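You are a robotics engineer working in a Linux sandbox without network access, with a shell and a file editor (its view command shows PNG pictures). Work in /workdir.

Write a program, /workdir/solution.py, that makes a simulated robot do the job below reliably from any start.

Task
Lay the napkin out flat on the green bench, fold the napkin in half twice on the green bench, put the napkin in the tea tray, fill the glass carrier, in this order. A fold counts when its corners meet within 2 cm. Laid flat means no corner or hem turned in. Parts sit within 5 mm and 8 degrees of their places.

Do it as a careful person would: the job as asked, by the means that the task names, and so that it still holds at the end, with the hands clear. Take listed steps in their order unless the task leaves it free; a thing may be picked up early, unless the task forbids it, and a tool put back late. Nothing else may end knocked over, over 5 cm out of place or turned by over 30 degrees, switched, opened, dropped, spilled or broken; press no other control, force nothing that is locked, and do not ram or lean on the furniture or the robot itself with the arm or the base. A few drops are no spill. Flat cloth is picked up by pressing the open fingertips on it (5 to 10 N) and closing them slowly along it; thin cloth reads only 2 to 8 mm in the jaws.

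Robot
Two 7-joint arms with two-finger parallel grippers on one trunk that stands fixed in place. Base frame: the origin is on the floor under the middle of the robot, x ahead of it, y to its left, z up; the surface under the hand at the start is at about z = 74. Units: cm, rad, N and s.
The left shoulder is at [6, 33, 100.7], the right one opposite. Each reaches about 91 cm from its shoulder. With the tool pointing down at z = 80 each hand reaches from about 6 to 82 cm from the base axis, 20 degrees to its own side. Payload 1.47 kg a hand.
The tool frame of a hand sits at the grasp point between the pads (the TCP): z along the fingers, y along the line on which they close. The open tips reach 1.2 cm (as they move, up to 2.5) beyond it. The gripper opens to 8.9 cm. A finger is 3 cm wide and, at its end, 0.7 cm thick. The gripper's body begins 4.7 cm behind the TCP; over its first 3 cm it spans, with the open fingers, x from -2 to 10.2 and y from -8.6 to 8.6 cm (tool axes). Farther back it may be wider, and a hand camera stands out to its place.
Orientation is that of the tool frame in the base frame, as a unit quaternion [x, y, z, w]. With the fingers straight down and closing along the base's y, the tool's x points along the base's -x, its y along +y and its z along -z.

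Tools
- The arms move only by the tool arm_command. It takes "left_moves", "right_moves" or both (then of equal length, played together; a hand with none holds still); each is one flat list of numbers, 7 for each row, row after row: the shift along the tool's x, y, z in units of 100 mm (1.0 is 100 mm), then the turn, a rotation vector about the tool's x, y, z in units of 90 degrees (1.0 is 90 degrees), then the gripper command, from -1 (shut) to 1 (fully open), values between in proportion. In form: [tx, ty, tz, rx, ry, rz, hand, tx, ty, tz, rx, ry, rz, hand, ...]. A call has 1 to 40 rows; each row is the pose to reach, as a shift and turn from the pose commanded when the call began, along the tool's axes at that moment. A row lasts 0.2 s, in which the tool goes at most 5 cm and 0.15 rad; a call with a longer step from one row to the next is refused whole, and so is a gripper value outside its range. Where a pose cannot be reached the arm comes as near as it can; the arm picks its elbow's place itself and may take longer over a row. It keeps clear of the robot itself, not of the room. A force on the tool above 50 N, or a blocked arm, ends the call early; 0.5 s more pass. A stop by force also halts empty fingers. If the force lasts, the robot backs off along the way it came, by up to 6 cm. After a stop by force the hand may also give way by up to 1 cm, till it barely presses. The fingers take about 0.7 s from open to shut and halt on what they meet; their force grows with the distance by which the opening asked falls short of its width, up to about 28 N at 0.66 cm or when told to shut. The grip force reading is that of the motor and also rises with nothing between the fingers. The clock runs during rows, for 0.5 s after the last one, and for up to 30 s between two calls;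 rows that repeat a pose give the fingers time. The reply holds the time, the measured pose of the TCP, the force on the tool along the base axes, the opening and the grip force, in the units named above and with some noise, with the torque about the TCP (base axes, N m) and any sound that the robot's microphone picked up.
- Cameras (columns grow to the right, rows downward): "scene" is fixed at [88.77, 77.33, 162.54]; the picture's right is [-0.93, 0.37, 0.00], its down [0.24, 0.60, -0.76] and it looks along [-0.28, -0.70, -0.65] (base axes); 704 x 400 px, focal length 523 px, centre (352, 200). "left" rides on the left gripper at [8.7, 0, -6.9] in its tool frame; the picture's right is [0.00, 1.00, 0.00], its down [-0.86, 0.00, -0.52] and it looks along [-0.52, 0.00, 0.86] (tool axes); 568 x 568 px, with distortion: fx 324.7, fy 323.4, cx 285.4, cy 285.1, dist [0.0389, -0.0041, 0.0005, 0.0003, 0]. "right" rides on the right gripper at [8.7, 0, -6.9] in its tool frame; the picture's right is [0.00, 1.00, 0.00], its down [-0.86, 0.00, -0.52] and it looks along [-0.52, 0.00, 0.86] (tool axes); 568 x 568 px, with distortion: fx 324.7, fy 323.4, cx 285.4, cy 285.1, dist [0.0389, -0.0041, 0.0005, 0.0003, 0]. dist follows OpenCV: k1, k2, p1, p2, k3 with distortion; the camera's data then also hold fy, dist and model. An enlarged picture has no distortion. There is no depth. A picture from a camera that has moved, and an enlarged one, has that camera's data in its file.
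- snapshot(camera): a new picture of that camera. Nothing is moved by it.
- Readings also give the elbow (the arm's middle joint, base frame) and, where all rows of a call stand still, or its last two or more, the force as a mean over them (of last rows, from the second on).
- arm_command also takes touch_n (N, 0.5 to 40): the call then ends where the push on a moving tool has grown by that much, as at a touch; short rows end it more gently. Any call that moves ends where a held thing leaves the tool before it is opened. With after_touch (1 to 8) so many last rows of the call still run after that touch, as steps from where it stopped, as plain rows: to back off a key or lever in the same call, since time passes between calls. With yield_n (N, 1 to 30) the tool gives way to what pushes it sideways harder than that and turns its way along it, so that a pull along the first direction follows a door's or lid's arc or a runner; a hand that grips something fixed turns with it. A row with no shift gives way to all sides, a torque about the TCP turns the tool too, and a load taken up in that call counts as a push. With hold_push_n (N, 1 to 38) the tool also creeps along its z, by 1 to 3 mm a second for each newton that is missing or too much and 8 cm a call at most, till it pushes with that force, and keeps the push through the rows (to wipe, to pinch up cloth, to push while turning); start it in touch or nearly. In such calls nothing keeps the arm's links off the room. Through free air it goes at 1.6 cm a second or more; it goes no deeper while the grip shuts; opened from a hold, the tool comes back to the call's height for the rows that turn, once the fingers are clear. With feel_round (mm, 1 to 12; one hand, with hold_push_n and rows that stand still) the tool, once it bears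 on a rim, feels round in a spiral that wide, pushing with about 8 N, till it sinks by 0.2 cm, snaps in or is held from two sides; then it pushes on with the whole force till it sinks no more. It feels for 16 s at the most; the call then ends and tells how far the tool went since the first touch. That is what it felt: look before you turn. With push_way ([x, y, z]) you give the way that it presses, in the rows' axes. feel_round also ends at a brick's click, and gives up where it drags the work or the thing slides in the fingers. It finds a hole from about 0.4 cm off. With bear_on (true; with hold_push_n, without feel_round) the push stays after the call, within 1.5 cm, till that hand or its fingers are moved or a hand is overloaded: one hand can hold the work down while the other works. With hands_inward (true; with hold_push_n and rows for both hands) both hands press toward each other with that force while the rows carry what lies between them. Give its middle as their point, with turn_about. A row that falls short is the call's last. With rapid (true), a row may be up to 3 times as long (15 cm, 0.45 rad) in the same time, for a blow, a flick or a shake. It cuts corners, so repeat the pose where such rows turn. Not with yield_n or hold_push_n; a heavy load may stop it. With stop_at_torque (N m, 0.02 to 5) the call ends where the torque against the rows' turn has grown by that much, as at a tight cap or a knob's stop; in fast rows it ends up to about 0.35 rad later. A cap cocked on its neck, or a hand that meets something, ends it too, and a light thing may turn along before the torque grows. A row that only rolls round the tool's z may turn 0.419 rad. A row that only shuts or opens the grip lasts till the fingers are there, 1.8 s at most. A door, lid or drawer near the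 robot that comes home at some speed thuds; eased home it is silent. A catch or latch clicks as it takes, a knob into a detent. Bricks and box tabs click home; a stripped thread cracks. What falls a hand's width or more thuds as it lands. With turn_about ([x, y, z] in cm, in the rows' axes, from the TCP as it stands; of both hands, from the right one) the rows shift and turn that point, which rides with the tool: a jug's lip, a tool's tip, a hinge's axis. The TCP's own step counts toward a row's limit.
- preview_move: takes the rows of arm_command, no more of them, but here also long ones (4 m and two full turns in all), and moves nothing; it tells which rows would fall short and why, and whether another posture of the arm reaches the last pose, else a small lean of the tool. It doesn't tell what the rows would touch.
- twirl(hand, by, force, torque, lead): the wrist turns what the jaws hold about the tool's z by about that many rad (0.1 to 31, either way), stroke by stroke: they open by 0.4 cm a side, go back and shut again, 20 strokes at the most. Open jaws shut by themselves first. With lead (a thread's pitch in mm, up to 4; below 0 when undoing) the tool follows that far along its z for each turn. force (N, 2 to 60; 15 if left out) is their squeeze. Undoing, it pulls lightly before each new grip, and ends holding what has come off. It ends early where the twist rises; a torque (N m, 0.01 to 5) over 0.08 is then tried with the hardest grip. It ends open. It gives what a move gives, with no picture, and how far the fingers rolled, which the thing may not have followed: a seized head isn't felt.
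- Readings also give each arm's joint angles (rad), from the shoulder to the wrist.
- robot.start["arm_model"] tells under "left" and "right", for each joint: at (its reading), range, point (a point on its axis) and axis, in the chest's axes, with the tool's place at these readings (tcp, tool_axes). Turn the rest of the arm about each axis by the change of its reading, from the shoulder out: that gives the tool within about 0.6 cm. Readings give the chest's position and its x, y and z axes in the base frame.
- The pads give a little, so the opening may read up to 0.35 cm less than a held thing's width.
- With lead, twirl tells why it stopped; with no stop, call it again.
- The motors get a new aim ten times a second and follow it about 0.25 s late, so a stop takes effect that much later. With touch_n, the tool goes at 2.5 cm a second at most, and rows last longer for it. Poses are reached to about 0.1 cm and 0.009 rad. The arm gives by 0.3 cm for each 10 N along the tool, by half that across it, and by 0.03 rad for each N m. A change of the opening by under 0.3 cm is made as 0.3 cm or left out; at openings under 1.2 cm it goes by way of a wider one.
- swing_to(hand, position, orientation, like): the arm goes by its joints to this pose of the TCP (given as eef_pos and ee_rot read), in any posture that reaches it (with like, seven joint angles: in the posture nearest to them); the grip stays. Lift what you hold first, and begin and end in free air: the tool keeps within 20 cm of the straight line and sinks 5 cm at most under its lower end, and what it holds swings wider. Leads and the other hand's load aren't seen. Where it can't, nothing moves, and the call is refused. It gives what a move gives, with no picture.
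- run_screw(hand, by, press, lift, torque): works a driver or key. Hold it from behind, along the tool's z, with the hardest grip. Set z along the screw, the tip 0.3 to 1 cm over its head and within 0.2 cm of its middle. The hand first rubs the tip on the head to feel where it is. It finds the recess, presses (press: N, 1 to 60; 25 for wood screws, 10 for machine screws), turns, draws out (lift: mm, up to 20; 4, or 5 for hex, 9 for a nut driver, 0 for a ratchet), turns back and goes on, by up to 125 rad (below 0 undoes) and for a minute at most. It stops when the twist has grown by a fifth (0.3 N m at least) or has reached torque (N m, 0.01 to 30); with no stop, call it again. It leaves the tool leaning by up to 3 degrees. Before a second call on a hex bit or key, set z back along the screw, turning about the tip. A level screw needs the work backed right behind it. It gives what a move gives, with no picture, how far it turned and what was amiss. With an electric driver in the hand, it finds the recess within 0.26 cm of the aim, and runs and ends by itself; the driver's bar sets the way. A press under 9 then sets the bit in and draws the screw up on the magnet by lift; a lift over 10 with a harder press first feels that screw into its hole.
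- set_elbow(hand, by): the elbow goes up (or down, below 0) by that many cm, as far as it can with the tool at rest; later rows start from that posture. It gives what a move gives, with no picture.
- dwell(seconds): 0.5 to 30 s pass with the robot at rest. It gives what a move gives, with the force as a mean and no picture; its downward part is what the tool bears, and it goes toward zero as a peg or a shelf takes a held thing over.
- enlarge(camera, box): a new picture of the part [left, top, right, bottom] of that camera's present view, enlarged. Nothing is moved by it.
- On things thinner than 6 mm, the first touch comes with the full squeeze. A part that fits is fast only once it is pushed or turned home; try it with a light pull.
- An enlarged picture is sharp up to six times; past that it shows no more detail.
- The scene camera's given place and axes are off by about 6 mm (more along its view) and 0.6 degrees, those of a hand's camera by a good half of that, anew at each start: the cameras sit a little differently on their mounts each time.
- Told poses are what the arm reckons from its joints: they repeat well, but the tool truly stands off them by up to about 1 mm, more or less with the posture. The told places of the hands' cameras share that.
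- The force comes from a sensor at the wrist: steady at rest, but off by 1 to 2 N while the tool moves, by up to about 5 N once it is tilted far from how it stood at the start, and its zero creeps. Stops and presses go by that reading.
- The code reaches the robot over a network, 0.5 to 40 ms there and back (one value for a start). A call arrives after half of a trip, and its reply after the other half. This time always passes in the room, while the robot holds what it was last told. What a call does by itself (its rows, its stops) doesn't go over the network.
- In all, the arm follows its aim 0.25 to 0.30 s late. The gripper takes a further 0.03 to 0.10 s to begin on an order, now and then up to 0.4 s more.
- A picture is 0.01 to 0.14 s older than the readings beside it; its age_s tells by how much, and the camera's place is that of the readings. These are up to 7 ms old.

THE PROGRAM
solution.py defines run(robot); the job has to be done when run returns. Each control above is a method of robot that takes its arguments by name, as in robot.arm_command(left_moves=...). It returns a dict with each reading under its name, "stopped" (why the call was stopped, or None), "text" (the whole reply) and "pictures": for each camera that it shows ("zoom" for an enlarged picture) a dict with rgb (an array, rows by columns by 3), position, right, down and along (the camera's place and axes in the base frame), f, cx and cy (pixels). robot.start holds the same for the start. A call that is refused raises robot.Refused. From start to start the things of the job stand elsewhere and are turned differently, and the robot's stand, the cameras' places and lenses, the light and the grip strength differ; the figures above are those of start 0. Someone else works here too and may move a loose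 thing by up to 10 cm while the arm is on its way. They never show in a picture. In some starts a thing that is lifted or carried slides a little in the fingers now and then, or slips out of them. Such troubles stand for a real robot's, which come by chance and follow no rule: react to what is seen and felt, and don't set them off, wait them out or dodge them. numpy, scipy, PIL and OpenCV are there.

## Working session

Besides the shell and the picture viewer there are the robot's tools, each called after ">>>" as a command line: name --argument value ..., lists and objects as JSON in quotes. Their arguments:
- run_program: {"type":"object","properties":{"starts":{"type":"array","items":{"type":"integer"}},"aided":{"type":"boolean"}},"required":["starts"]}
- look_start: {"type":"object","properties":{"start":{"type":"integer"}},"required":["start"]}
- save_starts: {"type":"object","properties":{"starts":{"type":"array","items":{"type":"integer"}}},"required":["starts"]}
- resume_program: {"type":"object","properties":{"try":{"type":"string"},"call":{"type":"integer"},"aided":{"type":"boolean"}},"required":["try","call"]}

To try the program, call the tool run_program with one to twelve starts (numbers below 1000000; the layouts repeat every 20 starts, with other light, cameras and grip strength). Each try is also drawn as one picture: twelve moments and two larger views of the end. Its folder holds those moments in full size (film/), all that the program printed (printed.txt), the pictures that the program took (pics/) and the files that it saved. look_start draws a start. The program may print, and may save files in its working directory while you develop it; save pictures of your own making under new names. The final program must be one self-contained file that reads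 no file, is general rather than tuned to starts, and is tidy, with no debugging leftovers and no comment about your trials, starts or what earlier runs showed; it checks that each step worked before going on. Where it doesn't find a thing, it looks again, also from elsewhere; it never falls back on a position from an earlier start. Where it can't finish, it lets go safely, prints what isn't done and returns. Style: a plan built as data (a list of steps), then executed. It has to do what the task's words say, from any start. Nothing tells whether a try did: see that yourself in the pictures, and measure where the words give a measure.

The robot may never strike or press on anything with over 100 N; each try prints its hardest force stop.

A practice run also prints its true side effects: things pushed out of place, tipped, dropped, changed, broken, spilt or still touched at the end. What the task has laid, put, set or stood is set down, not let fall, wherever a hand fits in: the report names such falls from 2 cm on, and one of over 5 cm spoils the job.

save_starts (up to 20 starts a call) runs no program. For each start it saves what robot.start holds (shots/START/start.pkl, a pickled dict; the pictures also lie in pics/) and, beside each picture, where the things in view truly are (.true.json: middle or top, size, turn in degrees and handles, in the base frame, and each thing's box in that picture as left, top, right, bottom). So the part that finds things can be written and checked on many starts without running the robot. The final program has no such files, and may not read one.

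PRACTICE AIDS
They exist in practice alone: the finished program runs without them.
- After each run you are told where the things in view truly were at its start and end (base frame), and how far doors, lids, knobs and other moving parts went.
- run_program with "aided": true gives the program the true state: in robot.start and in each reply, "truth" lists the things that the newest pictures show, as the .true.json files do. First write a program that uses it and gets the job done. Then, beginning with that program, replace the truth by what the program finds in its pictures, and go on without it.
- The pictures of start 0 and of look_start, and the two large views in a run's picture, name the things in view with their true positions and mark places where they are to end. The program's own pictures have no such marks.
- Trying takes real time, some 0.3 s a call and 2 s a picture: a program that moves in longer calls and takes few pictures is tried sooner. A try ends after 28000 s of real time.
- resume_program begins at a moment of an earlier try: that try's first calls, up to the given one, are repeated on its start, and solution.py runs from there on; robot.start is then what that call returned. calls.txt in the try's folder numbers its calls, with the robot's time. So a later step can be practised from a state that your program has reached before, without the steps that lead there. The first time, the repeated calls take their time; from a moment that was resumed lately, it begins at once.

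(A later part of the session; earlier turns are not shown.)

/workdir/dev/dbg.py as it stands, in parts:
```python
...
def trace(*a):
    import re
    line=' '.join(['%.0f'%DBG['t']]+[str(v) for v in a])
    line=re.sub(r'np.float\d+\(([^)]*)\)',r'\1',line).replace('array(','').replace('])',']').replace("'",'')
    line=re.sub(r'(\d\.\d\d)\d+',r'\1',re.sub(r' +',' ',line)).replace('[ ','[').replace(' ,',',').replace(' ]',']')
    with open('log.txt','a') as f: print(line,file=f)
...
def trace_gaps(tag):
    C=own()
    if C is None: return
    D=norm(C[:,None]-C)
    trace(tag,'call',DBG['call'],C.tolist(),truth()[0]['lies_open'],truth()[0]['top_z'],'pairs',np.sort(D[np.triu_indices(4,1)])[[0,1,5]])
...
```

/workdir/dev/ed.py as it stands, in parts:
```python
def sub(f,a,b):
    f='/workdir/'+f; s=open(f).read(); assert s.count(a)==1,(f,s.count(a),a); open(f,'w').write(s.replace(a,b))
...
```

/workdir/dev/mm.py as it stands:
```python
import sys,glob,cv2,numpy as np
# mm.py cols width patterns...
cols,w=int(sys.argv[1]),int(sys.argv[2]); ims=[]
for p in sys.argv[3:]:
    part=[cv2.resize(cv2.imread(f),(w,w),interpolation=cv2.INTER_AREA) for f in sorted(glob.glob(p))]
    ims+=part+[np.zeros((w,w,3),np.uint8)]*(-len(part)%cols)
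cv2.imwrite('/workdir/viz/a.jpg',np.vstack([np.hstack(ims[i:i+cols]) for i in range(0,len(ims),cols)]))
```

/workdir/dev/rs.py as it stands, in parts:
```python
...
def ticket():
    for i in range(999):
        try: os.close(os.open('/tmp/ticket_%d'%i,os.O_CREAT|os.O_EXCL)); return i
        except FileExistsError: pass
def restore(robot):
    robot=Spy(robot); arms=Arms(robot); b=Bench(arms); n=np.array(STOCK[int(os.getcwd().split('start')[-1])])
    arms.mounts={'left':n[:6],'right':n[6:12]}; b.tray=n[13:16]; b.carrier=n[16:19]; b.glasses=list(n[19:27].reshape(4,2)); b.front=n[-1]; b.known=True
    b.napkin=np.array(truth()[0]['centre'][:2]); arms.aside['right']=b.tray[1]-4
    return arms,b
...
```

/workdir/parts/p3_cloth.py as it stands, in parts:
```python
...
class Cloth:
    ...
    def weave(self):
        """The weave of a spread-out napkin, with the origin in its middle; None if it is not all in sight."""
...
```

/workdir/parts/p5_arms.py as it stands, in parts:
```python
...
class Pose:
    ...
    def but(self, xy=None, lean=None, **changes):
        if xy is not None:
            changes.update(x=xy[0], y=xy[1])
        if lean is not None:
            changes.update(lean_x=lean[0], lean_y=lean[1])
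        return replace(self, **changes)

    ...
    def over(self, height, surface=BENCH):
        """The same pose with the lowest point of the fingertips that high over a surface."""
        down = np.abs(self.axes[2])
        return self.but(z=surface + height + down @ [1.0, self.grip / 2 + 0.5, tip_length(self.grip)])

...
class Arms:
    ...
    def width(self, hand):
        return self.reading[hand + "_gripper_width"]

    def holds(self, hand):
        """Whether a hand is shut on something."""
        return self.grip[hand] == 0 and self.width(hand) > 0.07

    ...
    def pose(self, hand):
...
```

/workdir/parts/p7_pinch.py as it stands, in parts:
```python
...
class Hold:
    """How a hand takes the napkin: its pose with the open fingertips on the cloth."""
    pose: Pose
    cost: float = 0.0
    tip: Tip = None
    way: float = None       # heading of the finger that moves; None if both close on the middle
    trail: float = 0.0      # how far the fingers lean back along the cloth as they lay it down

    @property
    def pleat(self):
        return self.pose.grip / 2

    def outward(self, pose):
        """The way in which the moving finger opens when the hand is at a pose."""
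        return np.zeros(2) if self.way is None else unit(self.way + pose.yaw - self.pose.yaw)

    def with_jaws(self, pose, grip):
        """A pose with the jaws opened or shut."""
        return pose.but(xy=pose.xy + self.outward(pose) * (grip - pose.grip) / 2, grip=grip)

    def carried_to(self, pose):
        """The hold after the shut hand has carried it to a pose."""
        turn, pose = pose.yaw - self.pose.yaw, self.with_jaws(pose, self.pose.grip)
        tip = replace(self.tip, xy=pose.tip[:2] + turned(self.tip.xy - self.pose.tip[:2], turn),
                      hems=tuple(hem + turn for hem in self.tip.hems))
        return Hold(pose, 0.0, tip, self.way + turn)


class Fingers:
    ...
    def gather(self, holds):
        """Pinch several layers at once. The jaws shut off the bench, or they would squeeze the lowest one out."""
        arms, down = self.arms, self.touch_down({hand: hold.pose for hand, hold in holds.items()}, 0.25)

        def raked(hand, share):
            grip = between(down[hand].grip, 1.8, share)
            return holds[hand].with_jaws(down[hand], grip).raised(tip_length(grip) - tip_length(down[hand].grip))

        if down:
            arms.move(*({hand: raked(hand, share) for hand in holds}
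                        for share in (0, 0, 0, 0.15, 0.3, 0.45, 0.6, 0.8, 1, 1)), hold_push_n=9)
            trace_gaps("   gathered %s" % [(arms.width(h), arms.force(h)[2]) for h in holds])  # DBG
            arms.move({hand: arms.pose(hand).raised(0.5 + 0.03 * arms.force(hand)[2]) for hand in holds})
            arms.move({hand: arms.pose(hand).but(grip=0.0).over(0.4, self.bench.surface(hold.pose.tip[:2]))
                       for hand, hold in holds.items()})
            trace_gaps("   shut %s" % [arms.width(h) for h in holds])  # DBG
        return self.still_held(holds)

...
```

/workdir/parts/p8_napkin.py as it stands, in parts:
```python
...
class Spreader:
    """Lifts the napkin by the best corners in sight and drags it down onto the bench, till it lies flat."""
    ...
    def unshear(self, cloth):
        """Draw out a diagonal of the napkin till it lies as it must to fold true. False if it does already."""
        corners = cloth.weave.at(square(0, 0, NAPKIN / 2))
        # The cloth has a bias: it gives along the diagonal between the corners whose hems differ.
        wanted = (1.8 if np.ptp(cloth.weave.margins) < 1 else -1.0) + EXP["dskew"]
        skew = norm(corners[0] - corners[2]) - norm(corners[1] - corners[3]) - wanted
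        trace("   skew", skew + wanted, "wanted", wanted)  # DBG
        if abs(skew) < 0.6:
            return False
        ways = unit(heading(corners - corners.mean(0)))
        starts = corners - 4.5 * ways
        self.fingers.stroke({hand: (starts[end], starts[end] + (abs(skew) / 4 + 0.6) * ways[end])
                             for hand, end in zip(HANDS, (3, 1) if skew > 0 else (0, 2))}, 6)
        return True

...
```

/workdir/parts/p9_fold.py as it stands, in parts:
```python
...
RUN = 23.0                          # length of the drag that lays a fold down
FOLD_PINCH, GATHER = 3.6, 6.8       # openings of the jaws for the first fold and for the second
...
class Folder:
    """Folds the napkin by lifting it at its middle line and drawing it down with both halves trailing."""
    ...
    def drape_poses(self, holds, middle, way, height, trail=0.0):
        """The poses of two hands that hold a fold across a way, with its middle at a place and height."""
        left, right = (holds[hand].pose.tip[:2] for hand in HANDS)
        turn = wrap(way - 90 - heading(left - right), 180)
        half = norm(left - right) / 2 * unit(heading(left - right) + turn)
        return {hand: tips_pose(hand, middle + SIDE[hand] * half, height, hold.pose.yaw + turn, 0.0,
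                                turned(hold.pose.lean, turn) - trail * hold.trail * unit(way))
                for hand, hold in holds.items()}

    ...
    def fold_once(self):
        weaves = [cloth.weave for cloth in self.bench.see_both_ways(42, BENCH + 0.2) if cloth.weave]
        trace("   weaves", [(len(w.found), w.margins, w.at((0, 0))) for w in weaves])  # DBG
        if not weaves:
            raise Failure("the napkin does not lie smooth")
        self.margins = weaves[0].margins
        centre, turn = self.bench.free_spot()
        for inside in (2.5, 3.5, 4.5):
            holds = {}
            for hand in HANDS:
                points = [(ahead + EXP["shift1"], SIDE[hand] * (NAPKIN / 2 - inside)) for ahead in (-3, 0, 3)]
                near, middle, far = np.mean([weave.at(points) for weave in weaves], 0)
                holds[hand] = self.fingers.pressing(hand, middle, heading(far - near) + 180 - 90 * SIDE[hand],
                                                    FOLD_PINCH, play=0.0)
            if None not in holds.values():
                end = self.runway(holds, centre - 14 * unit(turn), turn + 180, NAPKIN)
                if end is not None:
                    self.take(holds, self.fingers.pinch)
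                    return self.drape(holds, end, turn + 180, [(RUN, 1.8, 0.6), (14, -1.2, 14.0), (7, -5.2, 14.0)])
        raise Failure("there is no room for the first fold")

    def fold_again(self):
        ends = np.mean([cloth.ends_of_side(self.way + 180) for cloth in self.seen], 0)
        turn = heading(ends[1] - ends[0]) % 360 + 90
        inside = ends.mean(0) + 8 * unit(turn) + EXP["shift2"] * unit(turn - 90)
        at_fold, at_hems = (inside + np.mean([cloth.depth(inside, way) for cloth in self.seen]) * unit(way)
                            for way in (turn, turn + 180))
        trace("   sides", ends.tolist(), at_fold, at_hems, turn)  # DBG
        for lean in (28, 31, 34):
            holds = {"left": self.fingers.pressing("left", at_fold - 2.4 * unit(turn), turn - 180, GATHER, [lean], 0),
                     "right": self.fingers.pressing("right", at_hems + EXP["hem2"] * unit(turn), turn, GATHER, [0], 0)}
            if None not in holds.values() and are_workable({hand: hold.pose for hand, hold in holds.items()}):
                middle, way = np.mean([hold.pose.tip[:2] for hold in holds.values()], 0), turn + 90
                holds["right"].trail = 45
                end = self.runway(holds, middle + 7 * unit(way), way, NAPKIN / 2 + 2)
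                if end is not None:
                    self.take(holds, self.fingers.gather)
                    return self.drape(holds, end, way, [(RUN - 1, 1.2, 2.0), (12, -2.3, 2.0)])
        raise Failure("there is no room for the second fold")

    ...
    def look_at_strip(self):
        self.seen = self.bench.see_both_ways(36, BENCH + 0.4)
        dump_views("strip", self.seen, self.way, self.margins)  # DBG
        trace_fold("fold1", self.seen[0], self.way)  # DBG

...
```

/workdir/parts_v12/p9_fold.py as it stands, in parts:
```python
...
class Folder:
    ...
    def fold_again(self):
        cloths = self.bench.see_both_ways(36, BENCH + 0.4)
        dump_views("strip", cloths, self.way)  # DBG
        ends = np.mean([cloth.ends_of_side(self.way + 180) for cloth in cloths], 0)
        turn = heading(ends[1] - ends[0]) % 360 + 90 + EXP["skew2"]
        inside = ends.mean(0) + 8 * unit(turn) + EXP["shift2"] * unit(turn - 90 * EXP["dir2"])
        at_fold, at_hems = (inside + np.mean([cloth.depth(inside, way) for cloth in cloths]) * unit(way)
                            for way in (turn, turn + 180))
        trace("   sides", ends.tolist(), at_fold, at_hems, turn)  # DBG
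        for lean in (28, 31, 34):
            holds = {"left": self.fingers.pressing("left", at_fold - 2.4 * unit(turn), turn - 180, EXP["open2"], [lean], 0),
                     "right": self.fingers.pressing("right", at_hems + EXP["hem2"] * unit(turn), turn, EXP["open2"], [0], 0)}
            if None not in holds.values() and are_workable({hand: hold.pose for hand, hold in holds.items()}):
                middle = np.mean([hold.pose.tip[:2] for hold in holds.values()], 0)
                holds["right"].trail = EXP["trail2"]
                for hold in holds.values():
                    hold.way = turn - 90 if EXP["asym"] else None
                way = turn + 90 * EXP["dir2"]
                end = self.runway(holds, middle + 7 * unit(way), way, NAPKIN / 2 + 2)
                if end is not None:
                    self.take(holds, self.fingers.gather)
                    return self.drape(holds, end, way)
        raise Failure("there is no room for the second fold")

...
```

View /workdir/viz/a.jpg

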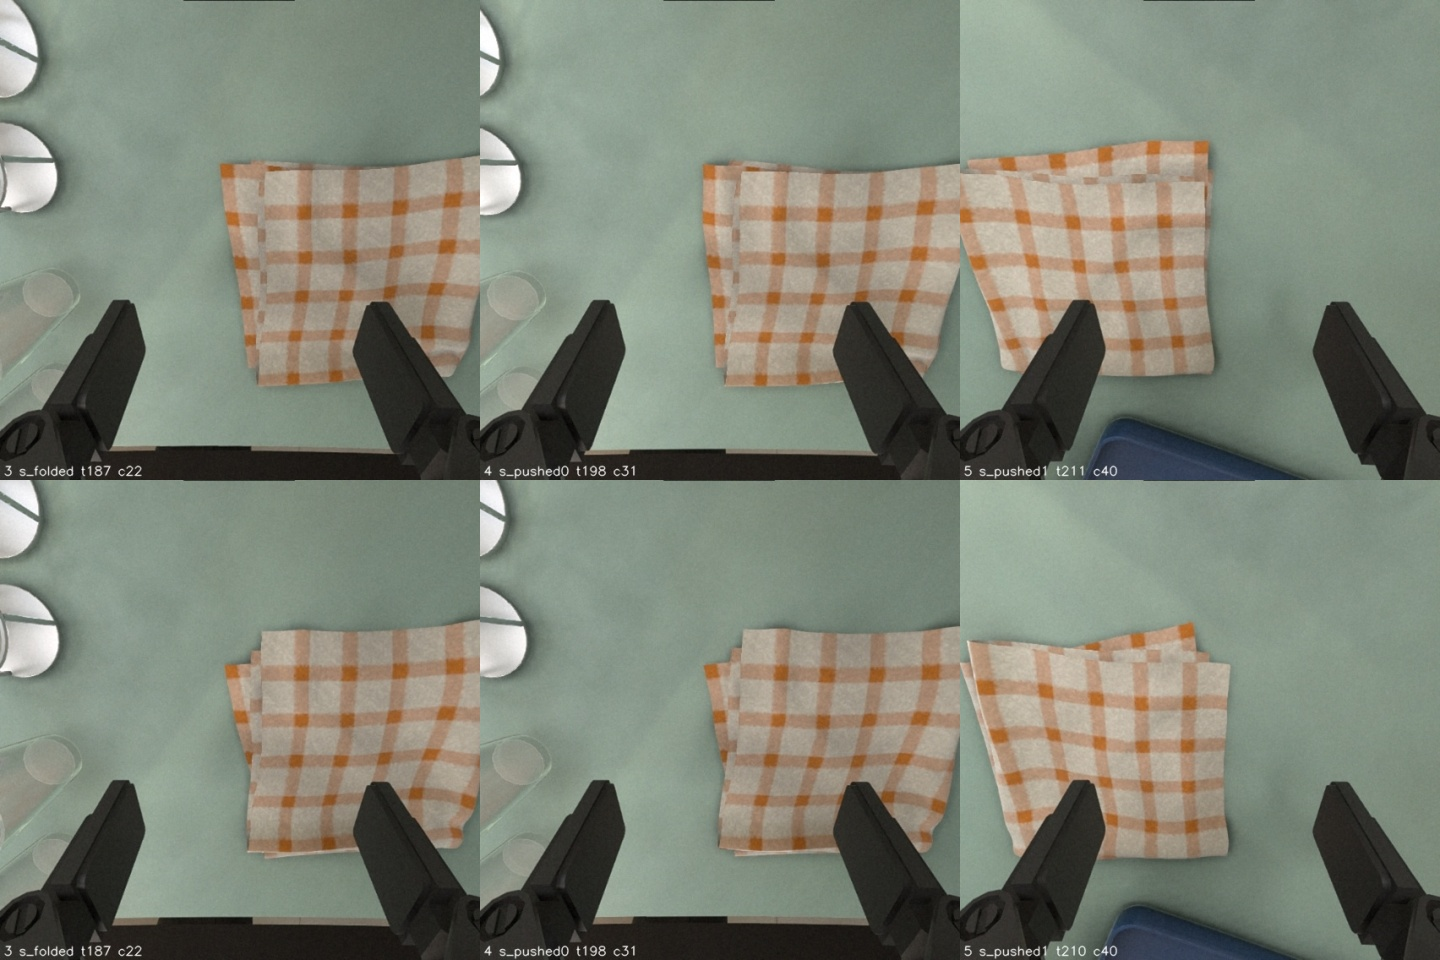

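```bash
cd /workdir; cat > dev/f3.py <<'E'
import sys,re,glob,numpy as np,ast
np.set_printoptions(precision=1,suppress=True,linewidth=200,sign=' ',floatmode='fixed')
def C_of(l):
    m=re.search(r'\[\[.*?\]\]',l[l.index('call'):]); return np.array(ast.literal_eval(m.group(0)))
for d in sorted(sum([glob.glob(g) for g in sys.argv[1:]],[])):
    C1=None;S={};flat=None
    try: L=open(d+'/log.txt').readlines()
    except: continue
    for l in L:
        w=l.split()
        if len(w)<2: continue
        if w[1]=='FLAT': flat=np.array(ast.literal_eval(re.search(r'\[\[.*?\]\]',l).group(0)))
        if w[1]=='fold1' and 'pairs' in l: C1=C_of(l); S={}
        if C1 is None or 'pairs' not in l: continue
        if w[1] in('gathered','shut','hung','landed','fold2') and w[1] not in S: S[w[1]]=C_of(l); 
        if w[1]=='shut' and 'wd' not in S: S['wd']=l.split('shut')[1].split('call')[0]
        if w[1]=='fold2' and 'gathered' in S:
            if flat is None: far={'97':[2,1],'95':[3,2]}[d[-2:]]
            else: far=list(np.argsort(-flat[:,0])[:2])
            near=[i for i in range(4) if i not in far]
            To,Bo=sorted(far,key=lambda i:-C1[i,1]); Ti,Bi=sorted(near,key=lambda i:-C1[i,1])
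            # in-minus-out length at T and at B
            ex=lambda C:np.array([C[Ti,1]-C[To,1],C[Bo,1]-C[Bi,1]]); ez=lambda C:np.array([C[To,2]-C[Ti,2],C[Bo,2]-C[Bi,2]]); ey=lambda C:np.array([C[Ti,1]-C[To,1],C[Bi,1]-C[Bo,1]])
            ac=lambda C:np.array([C[Ti,0]-C[To,0],C[Bi,0]-C[Bo,0],C[To,0]-C[Bo,0]])
            F=S['fold2']
            print(d[5:].replace('start',''),'f1',ex(C1),'gath',ex(S['gathered']),'shut',ex(S['shut']),S['wd'],'hung',ez(S['hung']),'land',ey(S['landed']),'end',ey(F),'To-Bo %.1f'%(F[To,1]-F[Bo,1]),'across',ac(F),'moved',[round(abs(S['gathered'][i,1]-C1[i,1]),1) for i in (To,Bo)])
            C1=None
E
python3 dev/f3.py 'runs/05[3-9]_*' 'runs/06*' 'runs/07*' | sed 's/np.float64//g'
```

```text
053_100 f1 [-0.3  0.6] gath [-0.2  0.8] shut [ 0.1  0.9]  [0.32, 0.32]  hung [ 0.5  1.4] land [ 0.5  1.9] end [ 0.5  1.9] To-Bo 1.0 across [ 0.0  0.0 -1.1] moved [(4.0), (4.4)]
053_81 f1 [ 0.0  0.9] gath [ 0.1  1.0] shut [ 0.1  1.0]  [0.32, 0.36]  hung [ 0.5  2.0] land [ 0.1  2.9] end [ 0.1  2.7] To-Bo 1.5 across [ 0.3 -1.3 -2.0] moved [(3.9), (4.6)]
053_81 f1 [ 0.8 -0.3] gath [ 0.8 -0.3] shut [ 0.8 -0.3]  [0.72, 1.04]  hung [ 1.2  2.3] land [ 4.0  2.9] end [ 4.2  3.0] To-Bo 2.3 across [-6.0 -5.3 -2.0] moved [(3.4), (3.7)]
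053_82 f1 [-0.1  0.4] gath [-0.1  2.7] shut [-0.1  2.4]  [0.34, 0.23]  hung [ 0.6  0.9] land [ 0.1  1.8] end [-0.2  2.0] To-Bo 5.2 across [-1.1 -1.9 -2.4] moved [(4.1), (4.9)]
053_84 f1 [ 0.6 -0.1] gath [ 0.6  1.7] shut [ 0.6  2.0]  [0.92, 0.96]  hung [ 1.8  2.1] land [ 8.5 -0.4] end [ 8.3 -0.6] To-Bo 1.3 across [-7.4 -7.7 -0.1] moved [(3.5), (3.5)]
053_86 f1 [ 0.4  0.4] gath [ 0.3  0.4] shut [ 0.4  0.5]  [0.45, 0.35]  hung [ 0.5  1.0] land [ 0.0  0.4] end [ 0.2  0.3] To-Bo 2.9 across [-0.7  0.0  0.4] moved [(3.5), (3.9)]
053_94 f1 [ 0.7  0.1] gath [ 0.7  0.2] shut [ 0.6  0.4]  [0.68, 0.33]  hung [ 0.6  1.4] land [ 0.4  1.8] end [ 0.4  1.8] To-Bo 0.0 across [-0.9 -0.8 -1.2] moved [(3.7), (3.7)]
053_95 f1 [ 0.8 -0.3] gath [ 0.8 -0.2] shut [ 0.8 -0.2]  [0.99, 0.29]  hung [ 0.5  0.0] land [ 0.5  0.3] end [ 0.4  0.4] To-Bo 1.6 across [ 0.9 -1.9  1.2] moved [(4.2), (4.9)]
053_97 f1 [ 0.0  0.5] gath [ 0.1  1.3] shut [ 0.2  1.3]  [0.33, 0.3]  hung [ 0.1  1.8] land [-0.2  2.6] end [-0.1  2.6] To-Bo 1.6 across [-0.6 -0.2 -1.3] moved [(3.8), (4.8)]
053_97 f1 [ 0.7  0.0] gath [ 0.7  0.1] shut [ 0.9  0.1]  [0.33, 0.22]  hung [ 1.3  0.3] land [ 0.9  1.0] end [ 0.8  1.0] To-Bo 1.0 across [ 0.6 -0.5 -0.2] moved [(3.1), (3.9)]
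053_99 f1 [-0.4  0.7] gath [-0.3  2.1] shut [-0.3  2.0]  [1.15, 0.26]  hung [ 0.0  2.0] land [-0.1  0.2] end [-0.2  0.3] To-Bo 1.8 across [-0.1 -6.7  1.0] moved [(4.4), (4.6)]
054_97 f1 [ 0.0  0.5] gath [ 0.1  0.9] shut [ 0.2  1.0]  [0.37, 0.3]  hung [ 0.3  1.7] land [-0.1  2.6] end [-0.1  2.6] To-Bo 1.7 across [-0.6 -0.5 -1.1] moved [(4.0), (5.0)]
055_95 f1 [ 0.8 -0.3] gath [ 0.7 -0.2] shut [ 0.8 -0.2]  [0.35, 0.24]  hung [ 0.3 -0.1] land [ 0.2  0.7] end [ 0.2  0.8] To-Bo 1.2 across [ 0.7 -0.7  0.9] moved [(4.0), (4.8)]
056_97 f1 [ 0.0  0.5] gath [-0.1  0.9] shut [ 0.1  1.0]  [0.67, 0.41]  hung [ 0.4  2.1] land [ 0.1  3.6] end [ 0.1  3.7] To-Bo 2.7 across [-0.8 -1.3 -1.7] moved [(3.8), (4.9)]
057_95 f1 [ 0.8 -0.3] gath [ 0.9 -0.2] shut [ 0.9 -0.2]  [1.03, 0.29]  hung [ 0.8  0.2] land [ 0.3  1.3] end [ 0.3  1.3] To-Bo 1.6 across [ 1.0 -1.2  1.1] moved [(4.0), (4.3)]
058_97 f1 [ 0.0  0.5] gath [-0.1  0.6] shut [-0.1  0.5]  [0.37, 0.37]  hung [ 0.3  1.8] land [ 0.2  2.3] end [ 0.3  2.3] To-Bo 0.6 across [-0.6 -1.2 -1.7] moved [(7.5), (1.6)]
059_95 f1 [ 0.8 -0.3] gath [ 1.2 -0.2] shut [ 1.2 -0.3]  [0.92, 0.33]  hung [ 1.9 -0.1] land [ 1.7  0.6] end [ 1.7  0.5] To-Bo 0.2 across [-0.1 -0.6  1.8] moved [(7.4), (1.2)]
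060_97 f1 [ 0.0  0.5] gath [ 0.0  0.5] shut [ 0.2  0.6]  [0.41, 0.22]  hung [ 0.7  1.8] land [ 0.9  2.1] end [ 0.9  2.1] To-Bo 0.8 across [-1.4 -0.9  0.9] moved [(2.3), (2.9)]
061_95 f1 [ 0.8 -0.3] gath [ 0.9 -0.2] shut [ 0.7 -0.2]  [0.29, 0.24]  hung [ 2.7 -0.1] land [ 1.8  0.2] end [ 1.8  0.2] To-Bo 0.0 across [-0.8 -0.3 -0.1] moved [(2.4), (2.9)]
062_97 f1 [ 0.0  0.5] gath [ 0.1  0.6] shut [ 0.2  0.8]  [0.41, 0.33]  hung [ 0.3  1.5] land [ 0.1  1.7] end [ 0.3  1.6] To-Bo -0.1 across [-0.4 -0.1  1.3] moved [(1.7), (2.6)]
064_95 f1 [ 0.8 -0.3] gath [ 0.9 -0.2] shut [ 1.4 -0.1]  [0.29, 0.33]  hung [ 1.7 -0.1] land [ 1.5  0.3] end [ 1.8  0.2] To-Bo 1.7 across [-0.1 -0.5 -0.7] moved [(3.5), (3.8)]
066_97 f1 [ 0.0  0.5] gath [ 0.0  0.6] shut [ 0.2  0.9]  [0.81, 0.33]  hung [ 0.4  1.4] land [ 0.4  2.3] end [ 0.4  2.2] To-Bo -1.0 across [-0.7 -0.3 -0.8] moved [(3.1), (4.2)]
067_97 f1 [ 0.0  0.5] gath [ 0.0  0.6] shut [-0.1  0.4]  [0.3, 0.93]  hung [ 0.7  1.2] land [ 0.5  1.9] end [ 0.7  2.0] To-Bo -0.6 across [-1.3 -0.9  1.4] moved [(3.5), (3.9)]
068_97 f1 [ 0.0  0.5] gath [ 0.2  0.5] shut [ 0.3  0.7]  [0.3, 0.22]  hung [ 0.8  1.8] land [ 0.6  1.8] end [ 0.7  1.8] To-Bo 0.8 across [-1.1 -0.4 -0.5] moved [(2.3), (3.0)]
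074_103 f1 [ 0.8 -0.8] gath [ 0.7 -0.8] shut [ 1.2 -0.8]  [0.29, 0.29]  hung [ 1.8 -0.4] land [ 1.8  0.0] end [ 1.7  0.0] To-Bo -2.6 across [-1.1 -1.3  3.1] moved [(2.6), (2.6)]
074_106 f1 [ 0.8 -0.4] gath [ 2.0 -0.4] shut [ 2.3 -0.3]  [0.27, 0.23]  hung [ 2.5  0.0] land [ 2.5  1.0] end [ 2.8  1.0] To-Bo 1.1 across [-2.9 -0.7  0.5] moved [(2.4), (2.5)]
074_106 f1 [-0.5  0.7] gath [-0.5  0.5] shut [-0.8  0.5]  [1.09, 0.23]  hung [-1.8  0.4] land [-1.4  1.4] end [-1.2  1.4] To-Bo 3.3 across [ 4.6 -0.1 -3.7] moved [(2.4), (2.4)]
074_107 f1 [ 1.5 -1.0] gath [ 2.9 -0.9] shut [ 2.9 -0.5]  [0.67, 0.2]  hung [ 3.1  0.3] land [ 3.1  1.2] end [ 3.4  1.3] To-Bo 0.6 across [-2.6 -1.9 -0.4] moved [(2.4), (2.7)]
074_113 f1 [ 0.6 -0.1] gath [ 0.6 -0.1] shut [ 0.4 -0.1]  [0.33, 0.33]  hung [ 0.7  0.2] land [ 0.6  0.2] end [ 0.6  0.3] To-Bo 0.9 across [ 0.8 -2.4 -0.9] moved [(2.6), (2.7)]
074_117 f1 [ 0.7 -0.3] gath [ 0.8 -0.3] shut [ 1.4 -0.3]  [0.28, 0.2]  hung [ 2.8  0.1] land [ 2.6  1.5] end [ 3.1  1.5] To-Bo 1.9 across [-2.9 -1.1  0.5] moved [(2.4), (2.5)]
```

```bash
cd /workdir; for d in runs/060_* runs/061_* runs/068_* runs/074_start113 runs/074_start103 runs/053_start86 runs/053_start100; do echo "== $d"; grep -E ' (sides|gathered|shut|hung way 2..|landed call|fold2|fold1) ' $d/log.txt | cut -c1-200 | tail -9; done; ls runs/068_start97 runs/068_start97/film runs/060_start97/pics
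```

```text
== runs/060_start97
147 fold1 call 0 [[49.9, -30.5, 74.1], [49.9, -30.0, 74.2], [50.2, 3.5, 74.2], [49.8, 3.5, 74.1]] 0.5 75.5 pairs [0.41 0.51 34.]
154 sides [[50.09 -30.19]
164 gathered [(1.85, 10.0), (1.59, 7.5)] call 10 [[50.9, -27.6, 74.1], [50.9, -27.1, 74.2], [49.9, 1.2, 74.2], [49.5, 1.2, 74.1]] 0.43 77.0 pairs [0.41 0.51 28.83]
166 shut [0.41, 0.22] call 12 [[49.9, -27.7, 74.1], [49.8, -27.1, 74.2], [50.2, 0.5, 74.3], [49.7, 0.7, 74.1]] 0.42 77.2 pairs [0.57 0.62 28.4]
168 hung way 270 call 14 [[47.9, 3.8, 75.0], [48.7, 1.7, 76.8], [49.3, 3.7, 76.4], [48.4, 3.8, 75.7]] 0.07 93.0 pairs [0.86 1.14 2.88]
174 landed call 15 [[47.8, -5.4, 74.1], [48.7, -7.5, 74.1], [49.6, -6.7, 74.1], [48.2, -5.8, 74.4]] 0.25 77.3 pairs [0.64 1.2 2.28]
174 fold2 call 15 [[47.8, -5.4, 74.1], [48.7, -7.5, 74.1], [49.6, -6.7, 74.1], [48.2, -5.8, 74.4]] 0.25 77.3 pairs [0.64 1.2 2.28]
== runs/061_start95
275 fold1 call 0 [[52.8, 4.2, 74.6], [52.6, -29.6, 74.6], [52.7, -29.9, 75.1], [52.6, 3.4, 74.5]] 0.52 75.5 pairs [0.59 0.83 34.1]
280 sides [[53.47 -30.33]
288 gathered [(1.72, 11.3), (1.72, 9.0)] call 8 [[52.8, 1.9, 74.5], [53.3, -26.8, 74.6], [53.5, -27.0, 75.1], [52.6, 1.0, 74.6]] 0.43 77.0 pairs [0.57 0.93 28.91]
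290 shut [0.29, 0.24] call 10 [[52.4, 0.8, 74.5], [52.5, -26.9, 74.6], [52.6, -27.1, 75.1], [52.2, 0.1, 74.6]] 0.41 77.3 pairs [0.55 0.73 27.91]
292 hung way 270 call 12 [[51.2, 2.1, 75.2], [51.8, 0.7, 76.9], [51.9, -0.3, 76.8], [52.1, 5.6, 77.9]] 0.09 93.0 pairs [1.01 2.28 6.]
298 landed call 13 [[51.1, -5.1, 75.1], [51.7, -6.7, 74.1], [52.0, -6.9, 74.1], [51.9, -6.9, 75.1]] 0.24 77.4 pairs [0.36 1. 2.25]
298 fold2 call 13 [[51.1, -5.1, 75.1], [51.7, -6.7, 74.1], [52.0, -6.9, 74.1], [51.9, -6.9, 75.1]] 0.24 77.4 pairs [0.36 1. 2.25]
== runs/068_start97
175 landed call 16 [[49.7, -5.3, 74.1], [50.2, -7.1, 74.1], [49.7, -6.2, 74.3], [48.6, -5.6, 74.4]] 0.24 77.1 pairs [0.92 1.05 2.21]
193 fold2 call 27 [[50.1, -5.4, 74.1], [50.5, -7.2, 74.1], [50.0, -6.4, 74.3], [48.9, -5.7, 74.4]] 0.28 75.7 pairs [0.96 1.02 2.21]
202 gathered [(1.78, 12.9)] call 32 [[50.6, -5.5, 74.1], [51.0, -7.4, 74.1], [50.4, -6.5, 74.3], [49.4, -5.7, 74.3]] 0.19 78.0 pairs [1.04 1.1 2.34]
204 shut [1.15] call 34 [[50.7, -5.7, 74.1], [51.0, -7.7, 74.1], [50.3, -6.8, 74.3], [49.4, -5.8, 74.3]] 0.19 78.4 pairs [1.16 1.19 2.49]
212 landed call 37 [[60.8, -42.1, 74.5], [59.8, -43.4, 74.5], [59.1, -42.3, 74.8], [59.0, -41.6, 74.8]] 0.18 79.7 pairs [0.71 1.34 1.99]
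232 gathered [(1.92, 12.4)] call 50 [[61.0, -42.0, 74.5], [60.0, -43.3, 74.4], [59.4, -42.4, 75.3], [59.1, -41.2, 74.9]] 0.15 79.9 pairs [1.3 1.41 2.34]
234 shut [0.44] call 52 [[60.8, -42.1, 74.5], [60.0, -43.0, 74.5], [59.1, -42.6, 75.3], [59.1, -41.1, 74.8]] 0.14 80.5 pairs [1.2 1.27 2.12]
242 landed call 55 [[58.2, -4.5, 74.2], [57.8, -5.2, 74.1], [56.9, -5.8, 74.6], [56.0, -4.6, 74.4]] 0.15 80.3 pairs [0.81 1.19 2.21]
253 fold2 call 64 [[58.4, -4.8, 74.2], [57.9, -5.4, 74.1], [57.2, -6.0, 74.3], [56.2, -4.8, 74.4]] 0.19 78.9 pairs [0.79 0.94 2.21]
== runs/074_start113
355 landed call 200 [[47.6, 4.2, 74.2], [48.5, -29.9, 74.2], [49.7, -29.8, 74.4], [46.9, 3.6, 74.2]] 0.48 76.5 pairs [0.92 1.22 34.11]
367 fold1 call 209 [[47.6, 4.2, 74.2], [48.9, -29.8, 74.2], [49.7, -29.9, 74.4], [47.0, 3.6, 74.2]] 0.51 75.5 pairs [0.83 0.85 34.17]
367 sides [[49.44, -30.06], [47.87, 3.08]] [32.41 -13.91] [49.38 -13.1] 182.72
378 gathered [(1.85, 9.7), (1.82, 9.2)] call 213 [[48.1, 1.6, 74.1], [49.1, -27.1, 74.3], [49.9, -27.2, 74.5], [47.5, 1.0, 74.2]] 0.43 76.6 pairs [0.83 0.85 28.86]
385 shut [0.33, 0.33] call 215 [[48.5, 1.0, 74.2], [48.5, -27.0, 74.3], [49.3, -27.1, 74.5], [47.7, 0.6, 74.2]] 0.42 77.2 pairs [0.83 0.89 28.11]
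387 hung way 273 call 217 [[47.4, 3.4, 75.6], [46.0, 1.0, 76.5], [47.3, 0.3, 76.7], [46.5, 3.4, 76.3]] 0.06 93.0 pairs [1.14 1.49 3.29]
392 landed call 218 [[48.2, -5.6, 75.3], [45.9, -7.0, 74.1], [48.5, -7.2, 74.3], [47.5, -6.2, 75.1]] 0.23 77.2 pairs [0.94 1.62 2.95]
409 fold2 call 228 [[48.6, -5.7, 75.3], [46.3, -6.9, 74.0], [48.7, -7.2, 74.3], [47.8, -6.3, 75.1]] 0.26 76.2 pairs [1.02 1.5 2.9]
== runs/074_start103
412 fold1 call 235 [[48.5, -38.2, 74.1], [49.2, -4.7, 74.8], [47.8, -2.9, 74.3], [49.0, -36.5, 74.1]] 0.51 76.3 pairs [1.77 2.33 35.31]
542 landed call 305 [[47.7, -39.1, 74.4], [50.1, -5.4, 74.9], [49.8, -4.6, 74.5], [47.2, -38.2, 74.1]] 0.48 76.2 pairs [0.94 1.07 34.56]
556 fold1 call 314 [[48.0, -39.0, 74.4], [50.1, -5.5, 75.0], [49.8, -4.7, 74.6], [47.3, -38.2, 74.1]] 0.51 76.2 pairs [0.94 1.1 34.35]
556 sides [[48.08, -38.80], [50.38, -4.62]] [32.67 -20.25] [49.87 -21.41] 176.15
564 gathered [(1.89, 10.0), (1.79, 9.4)] call 317 [[48.8, -36.4, 74.4], [50.1, -8.1, 74.9], [49.8, -7.4, 74.6], [48.1, -35.6, 74.1]] 0.43 76.9 pairs [0.82 1.1 29.02]
570 shut [0.29, 0.29] call 319 [[47.2, -36.6, 74.4], [50.2, -8.8, 74.9], [49.7, -7.6, 74.5], [46.6, -35.8, 74.1]] 0.41 77.1 pairs [1.04 1.36 29.11]
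572 hung way 266 call 321 [[48.0, -8.0, 75.1], [50.8, -3.1, 78.6], [49.5, -3.2, 76.8], [46.8, -5.7, 75.5]] 0.08 93.1 pairs [2.22 2.62 6.64]
578 landed call 322 [[46.1, -13.5, 74.9], [49.3, -16.0, 75.0], [48.1, -14.2, 74.9], [44.9, -13.5, 75.1]] 0.24 77.4 pairs [1.22 2.12 5.06]
594 fold2 call 332 [[46.0, -13.5, 74.9], [49.1, -16.1, 75.1], [48.0, -14.4, 75.1], [44.7, -13.5, 75.2]] 0.28 76.6 pairs [1.33 2.02 5.11]
== runs/053_start86
513 sides [33.81 -29.29] [50.61 -28.7] 180.36
532 gathered [1.73, 1.68] call 309 [[50.6, -15.7, 75.2], [49.8, -15.4, 74.1], [51.2, -41.7, 74.3], [51.4, -41.3, 74.3]] 0.4 77.5 pairs [0.45 1.39 26.34]
534 shut [0.45, 0.35] call 310 [[51.0, -16.5, 75.2], [50.2, -16.1, 74.2], [51.1, -40.9, 74.3], [51.3, -40.4, 74.2]] 0.38 77.9 pairs [0.55 1.34 24.82]
536 hung way 270 call 312 [[51.5, -9.1, 77.7], [50.7, -10.5, 77.2], [50.6, -13.3, 76.8], [50.0, -13.2, 77.8]] 0.08 92.9 pairs [1.17 1.69 4.39]
541 landed call 313 [[51.2, -22.6, 75.0], [50.2, -22.6, 74.1], [49.8, -25.1, 74.1], [49.8, -25.5, 74.1]] 0.2 78.3 pairs [0.4 1.35 3.34]
552 fold2 call 319 [[49.7, -22.5, 74.9], [49.0, -22.3, 74.1], [49.3, -25.1, 74.1], [49.3, -25.4, 74.1]] 0.26 76.6 pairs [0.3 1.08 3.11]
568 gathered [3.67] call 329 [[50.7, -24.0, 75.0], [50.0, -23.7, 74.1], [50.0, -26.4, 74.1], [49.9, -26.8, 74.1]] 0.16 78.1 pairs [0.41 1.18 3.1]
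570 shut [0.45] call 330 [[51.5, -25.1, 74.7], [50.7, -24.7, 74.1], [50.4, -27.4, 74.1], [50.3, -27.9, 74.3]] 0.15 78.2 pairs [0.55 1.08 3.23]
578 landed call 333 [[55.7, -52.6, 75.3], [55.6, -53.0, 74.5], [56.2, -55.8, 74.5], [56.3, -56.5, 74.7]] 0.16 79.2 pairs [0.73 0.9 3.99]
== runs/053_start100
193 sides [34.23 -19.45] [51.3 -19.52] 181.88
219 gathered [1.85, 1.78] call 108 [[52.4, -32.3, 74.3], [52.4, -31.5, 74.2], [50.6, -6.5, 74.1], [50.7, -6.7, 74.1]] 0.4 77.2 pairs [0.22 0.81 25.86]
225 shut [0.32, 0.32] call 109 [[51.0, -33.0, 74.3], [51.1, -32.1, 74.2], [50.6, -7.1, 74.1], [50.5, -7.0, 74.1]] 0.39 77.5 pairs [0.14 0.91 26.01]
228 hung way 272 call 111 [[50.1, -3.7, 75.2], [49.9, -4.2, 76.6], [49.0, -2.6, 76.6], [49.0, -2.6, 76.1]] 0.07 92.2 pairs [0.5 1.5 2.09]
234 landed call 112 [[50.7, -13.2, 74.1], [50.6, -15.1, 74.1], [49.9, -13.9, 74.3], [49.8, -13.4, 74.2]] 0.22 77.9 pairs [0.52 0.93 1.9]
244 fold2 call 118 [[50.6, -12.1, 74.1], [50.6, -14.0, 74.1], [49.5, -13.0, 74.3], [49.5, -12.5, 74.2]] 0.26 76.6 pairs [0.51 1.17 1.9]
259 gathered [3.64] call 128 [[51.2, -12.6, 74.1], [51.1, -14.5, 74.1], [49.9, -13.6, 74.4], [49.9, -12.9, 74.2]] 0.18 78.6 pairs [0.73 1.34 2.]
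261 shut [0.8] call 129 [[51.3, -12.5, 74.1], [51.2, -14.4, 74.1], [50.1, -13.8, 74.4], [50.0, -12.7, 74.2]] 0.17 79.0 pairs [1.12 1.29 2.08]
268 landed call 132 [[65.4, -49.8, 74.5], [64.1, -51.1, 74.5], [63.5, -50.1, 74.7], [64.0, -48.6, 74.6]] 0.17 79.8 pairs [1.18 1.58 2.5]
runs/060_start97/pics:
115_right.json
115_right.png
117_right.json
117_right.png
121_right.json
121_right.png

runs/068_start97:
calls.txt
d01_both.jpg
d02_both.jpg
d03_fold1.jpg
d04_both.jpg
d05_both.jpg
d06_fold2.jpg
d07_both.jpg
d08_both.jpg
d09_tray.jpg
d10_both.jpg
d11_both.jpg
d12_fold2.jpg
d13_s_pinched.jpg
d14_top.jpg
d15_aim.jpg
d16_s_pinched.jpg
d17_top.jpg
d18_top.jpg
d19_aim.jpg
d20_s_pinched.jpg
d21_top.jpg
d22_aim.jpg
d23_s_pinched.jpg
d24_top.jpg
d25_aim.jpg
d26_s_pinched.jpg
d27_top.jpg
film
film.png
log.txt
moves.txt
pics
printed.txt
solution.py
views01_strip.pkl
views02_stack.pkl
views03_tray.pkl
views04_stack.pkl

runs/068_start97/film:
00_147s.png
01_167s.png
02_180s.png
03_202s.png
04_228s.png
05_242s.png
06_263s.png
07_277s.png
08_295s.png
09_316s.png
10_327s.png
11_347s.png
```

```bash
cd /workdir; cp -r parts parts_v13; cat > /tmp/e.py <<'E'
exec(open('dev/ed.py').read())
sub('parts/p7_pinch.py',"""    trail: float = 0.0      # how far the fingers lean back along the cloth as they lay it down
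""","""    trail: float = 0.0      # how far the fingers lean back along the cloth as they lay it down
    shut: float = 0.0       # the opening with which they carry it
""")
sub('parts/p7_pinch.py',"arms.pose(hand).but(grip=0.0).over(0.4,","arms.pose(hand).but(grip=hold.shut).over(0.4,")
sub('parts/p5_arms.py',"return self.grip[hand] == 0 and self.width(hand) > 0.07","return self.grip[hand] < 1.3 and self.width(hand) > 0.07")
sub('parts/p9_fold.py',"hold.pose.yaw + turn, 0.0,\n","hold.pose.yaw + turn, hold.shut,\n")
sub('parts/p9_fold.py',"""                holds["right"].trail = 45
""","""                holds["right"].trail = EXP["trail2"]
                holds["left"].shut, holds["right"].shut = EXP["shut2"]
""")
sub('parts/p9_fold.py',"[(RUN, 1.8, 0.6), (14, -1.2, 14.0), (7, -5.2, 14.0)])","[(RUN - 1, 1.2, 2.0), (12, -2.3, 2.0)])")
sub('parts/p8_napkin.py','''        wanted = (1.8 if np.ptp(cloth.weave.margins) < 1 else -1.0) + EXP["dskew"]''','''        wanted = 0.0''')
s=open('parts/p9_fold.py').read().replace('turn - 180, GATHER,','turn - 180, EXP["open2"],').replace('turn, GATHER, [0]','turn, EXP["open2"], [0]'); open('parts/p9_fold.py','w').write(s)
E
python3 /tmp/e.py
cat > dev/exp.py <<'E'
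import os,random
EXP=dict(until=1e9,shift1=0.2,shift2=0.0,hem2=1.2,aside3=2.0,open3=8.9,trail2=45,shut2=(0,0),open2=6.8)
E
cat > dev/r20.py <<'E'
def run(robot):
    arms,b=restore(robot); S=Spreader(arms,b); F=Folder(arms,b,S); F.way=180
    V=[dict(shut2=(0.8,0.8),open2=8.0),dict(shut2=(0.0,0.9),open2=8.0)]
    EXP.update(V[ticket()%len(V)]); trace('EXP',EXP)
    arms.withdraw=lambda:None
    F.look_at_strip(); F.fold_again(); trace_gaps('fold2')
E
rm -f /tmp/ticket_*; python3 dev/build.py dev dev/exp.py dev/rs.py dev/r20.py; python3 -c "import solution"
```

```text
2145 lines
```

>>> resume_program --try "053_start97" --call 90 --aided true

```text
start 97: the program crashed; ended at 168 s after 13 calls; force stops 0; side effects: napkin is still touched; picture: runs/075_start97/film.png
truly, at the start (base frame, cm): napkin middle [47.0, -15.0, 76.1], its own corners [[48.4, -13.5, 74.1], [37.5, -20.2, 74.6], [41.4, -12.5, 75.2], [48.2, -17.6, 78.9]], 17% lying open; green bench top [64.8, -14.8, 74.0], turned -90.0 degrees; tea tray top [47.5, -45.7, 74.4], turned -113.0 degrees; glass carrier middle [53.5, 11.9, 80.7], turned -92.0 degrees; chai glass middle [32.0, 8.5, 78.0], turned -93.0 degrees; chai glass middle [31.6, 19.5, 78.0], turned -90.0 degrees; chai glass middle [40.4, 7.6, 78.0], turned -89.0 degrees; chai glass middle [41.7, 19.9, 78.0], turned -86.0 degrees; tea tray middle [47.5, -45.7, 75.1], turned -113.0 degrees
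truly, at the end (base frame, cm): napkin middle [37.5, 2.3, 81.5], its own corners [[38.8, -5.2, 74.1], [39.7, -3.9, 74.2], [42.1, -0.1, 74.1], [38.7, -2.4, 74.0]], 12% lying open; green bench top [64.8, -14.8, 74.0], turned -90.0 degrees; tea tray top [47.5, -45.7, 74.4], turned -113.0 degrees; glass carrier middle [53.5, 11.9, 80.7], turned -92.0 degrees; chai glass middle [32.0, 8.5, 78.0], turned -93.0 degrees; chai glass middle [31.6, 19.5, 78.0], turned -90.0 degrees; chai glass middle [40.4, 7.6, 78.0], turned -89.0 degrees; chai glass middle [41.7, 19.9, 78.0], turned -86.0 degrees
Traceback (most recent call last):
  File "solution.py", line 2144, in run
    F.look_at_strip(); F.fold_again(); trace_gaps('fold2')
                       ~~~~~~~~~~~~^^
  File "solution.py", line 1733, in fold_again
    return self.drape(holds, end, way, [(RUN - 1, 1.2, 2.0), (12, -2.3, 2.0)])
           ~~~~~~~~~~^^^^^^^^^^^^^^^^^^^^^^^^^^^^^^^^^^^^^^^^^^^^^^^^^^^^^^^^^
  File "solution.py", line 1671, in drape
    self.carry(*(self.drape_poses(holds, between((left + right) / 2, end - RUN * unit(way), share),
    ~~~~~~~~~~^^^^^^^^^^^^^^^^^^^^^^^^^^^^^^^^^^^^^^^^^^^^^^^^^^^^^^^^^^^^^^^^^^^^^^^^^^^^^^^^^^^^^
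  File "solution.py", line 1629, in carry
    raise Failure("the napkin slipped from the fingers or caught on something")
<run_path>.Failure: the napkin slipped from the fingers or caught on something
```

```bash
cd /workdir; cut -c1-220 runs/075_*/log.txt; python3 dev/f3.py 'runs/075*' | sed 's/np.float64//g'
```

```text
147 EXP {until: 1000000000.0, shift1: 0.2, shift2: 0.0, hem2: 1.2, aside3: 2.0, open3: 8.9, trail2: 45, shut2: (0.8, 0.8), open2: 8.0}
154 fold1 call 6 [[49.9, -30.5, 74.1], [49.9, -30.0, 74.2], [50.2, 3.5, 74.2], [49.8, 3.5, 74.1]] 0.5 75.5 pairs [0.41 0.51 34.]
154 frame [41.9 -12.99] 180.02 [17.39 33.17] area 0.50 mid [[42.0, -13.0, 74.2]]
154 sides [[50.07, -30.19], [50.36, 3.64]] [33.7 -13.14] [50.82 -13.28] 179.51
154 runway (0.0, [42.8, -20.21]) [42.8 -20.21]
164 gathered [(1.78, 10.6), (1.78, 9.7)] call 10 [[50.9, -27.1, 74.1], [50.9, -26.6, 74.2], [50.3, 0.5, 74.2], [50.0, 0.5, 74.1]] 0.41 77.5 pairs [0.32 0.51 27.61]
166 shut [0.7, 0.63] call 12 [[50.9, -26.8, 74.1], [50.8, -25.6, 74.2], [50.7, 0.0, 74.2], [49.9, 0.4, 74.2]] 0.41 77.6 pairs [0.89 1.21 27.22]
168 !! stopped in row 8 (right hand): the held thing left the tool; the commanded pose is now the [35.04 2.85 92.47 -0.48 28. -0.24 0.8] [49.75 2.73 92.3 179.52 0. 0. 0.8]
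```

```bash
cd /workdir; for d in runs/03[1-9]_*; do echo "== $d"; grep -E 'VARIANT|fold2 call|hung call|shut ' $d/log.txt | cut -c1-200 | tail -5; done; python3 dev/mm.py 4 400 'runs/03[4-8]_*/d*fold2.jpg' 'runs/03[4-8]_*/d*_hung.jpg'
```

```text
== runs/031_start69
174 VARIANT 8.9 30 4 real 5048.22
199 shut 8.04 30.0 72.54 [[52.2, -37.3, 75.0], [52.2, -34.8, 74.4], [53.4, -13.1, 74.1], [53.2, -13.2, 74.1]]
== runs/032_start69
174 VARIANT 6.0 30 2 real 5262.19
181 shut 5.85 18.4 74.68 [[52.2, -38.7, 75.0], [52.6, -36.9, 74.5], [52.6, -11.7, 74.1], [52.4, -11.9, 74.1]]
== runs/033_start69
174 VARIANT 8.9 10
185 shut 0.84 3.0 76.72 [[51.4, -38.0, 75.0], [51.7, -36.7, 74.6], [52.9, -13.0, 74.1], [52.7, -13.2, 74.1]]
== runs/034_start69
174 VARIANT 6.5 14
185 shut 0.27 6.1 76.67 [[52.6, -38.1, 75.0], [52.9, -36.6, 74.6], [52.6, -11.7, 74.1], [52.4, -11.7, 74.1]]
== runs/035_start69
174 VARIANT 6.5 12 1.6 41.7
182 shut 0.36 3.0 76.63 [[49.7, -39.0, 74.8], [50.0, -37.9, 74.6], [49.4, -10.6, 74.1], [49.4, -10.5, 74.1]]
185 hung call 6 [[48.7, -12.0, 75.8], [49.3, -12.2, 77.2], [48.4, -9.2, 77.8], [43.9, -8.9, 74.0]] 0.08 93.3 pairs [1.54 3.19 7.09]
195 fold2 call 14 [[48.7, -18.3, 74.1], [49.6, -20.8, 74.1], [47.7, -19.2, 74.4], [43.3, -16.4, 74.1]] 0.27 77.7 pairs [1.38 2.5 7.68]
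== runs/036_start69
174 VARIANT 8.9 10 1.6 42.7
197 shut 0.48 1.1 76.71 [[50.7, -36.9, 74.8], [51.0, -35.9, 74.6], [49.0, -12.0, 74.1], [48.8, -12.1, 74.1]]
200 hung call 6 [[50.0, -12.1, 76.5], [50.6, -12.4, 77.9], [49.0, -9.3, 76.7], [47.9, -10.3, 76.0]] 0.06 92.1 pairs [1.55 1.64 3.91]
211 fold2 call 14 [[50.5, -20.4, 74.1], [50.8, -22.2, 74.1], [49.1, -20.2, 74.4], [48.2, -19.8, 74.2]] 0.24 78.3 pairs [1. 1.45 3.54]
== runs/037_start69
174 VARIANT 8.9 10 1.6
202 shut [0.36, 0.39] [[49.0, -37.4, 74.9], [49.3, -36.4, 74.6], [49.3, -11.9, 74.1], [49.2, -11.8, 74.1]]
205 hung call 6 [[47.5, -9.8, 75.4], [48.2, -9.7, 76.7], [48.8, -8.3, 76.8], [49.3, -8.7, 76.4]] 0.07 92.9 pairs [0.75 1.48 2.43]
221 fold2 call 16 [[47.8, -18.7, 74.1], [48.5, -20.6, 74.1], [49.1, -19.7, 74.1], [49.0, -19.4, 74.1]] 0.28 75.9 pairs [0.32 1.08 2.02]
== runs/038_start69
174 VARIANT 7.0 12 1.6
188 shut [0.63, 0.27] [[51.1, -37.3, 75.1], [51.3, -35.9, 74.6], [49.2, -10.8, 74.1], [49.0, -10.6, 74.1]]
191 hung call 6 [[48.4, -10.4, 75.6], [49.8, -9.8, 77.8], [49.3, -8.9, 76.2], [49.3, -9.5, 75.8]] 0.06 92.8 pairs [0.72 1.29 2.68]
206 fold2 call 16 [[49.6, -18.7, 74.1], [50.8, -22.4, 74.1], [48.8, -19.4, 74.4], [49.2, -19.0, 74.2]] 0.26 76.0 pairs [0.51 0.6 3.89]
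== runs/039_start69
221 VARIANT 5.0 3.6 8 0
229 shut [0.27] [[47.8, -20.0, 74.1], [48.5, -21.9, 74.1], [49.2, -21.9, 74.2], [49.2, -21.7, 74.1]]
229 shut 0.27 4.6 77.09 [[47.8, -20.0, 74.1], [48.5, -21.9, 74.1], [49.2, -21.9, 74.2], [49.2, -21.7, 74.1]]
```

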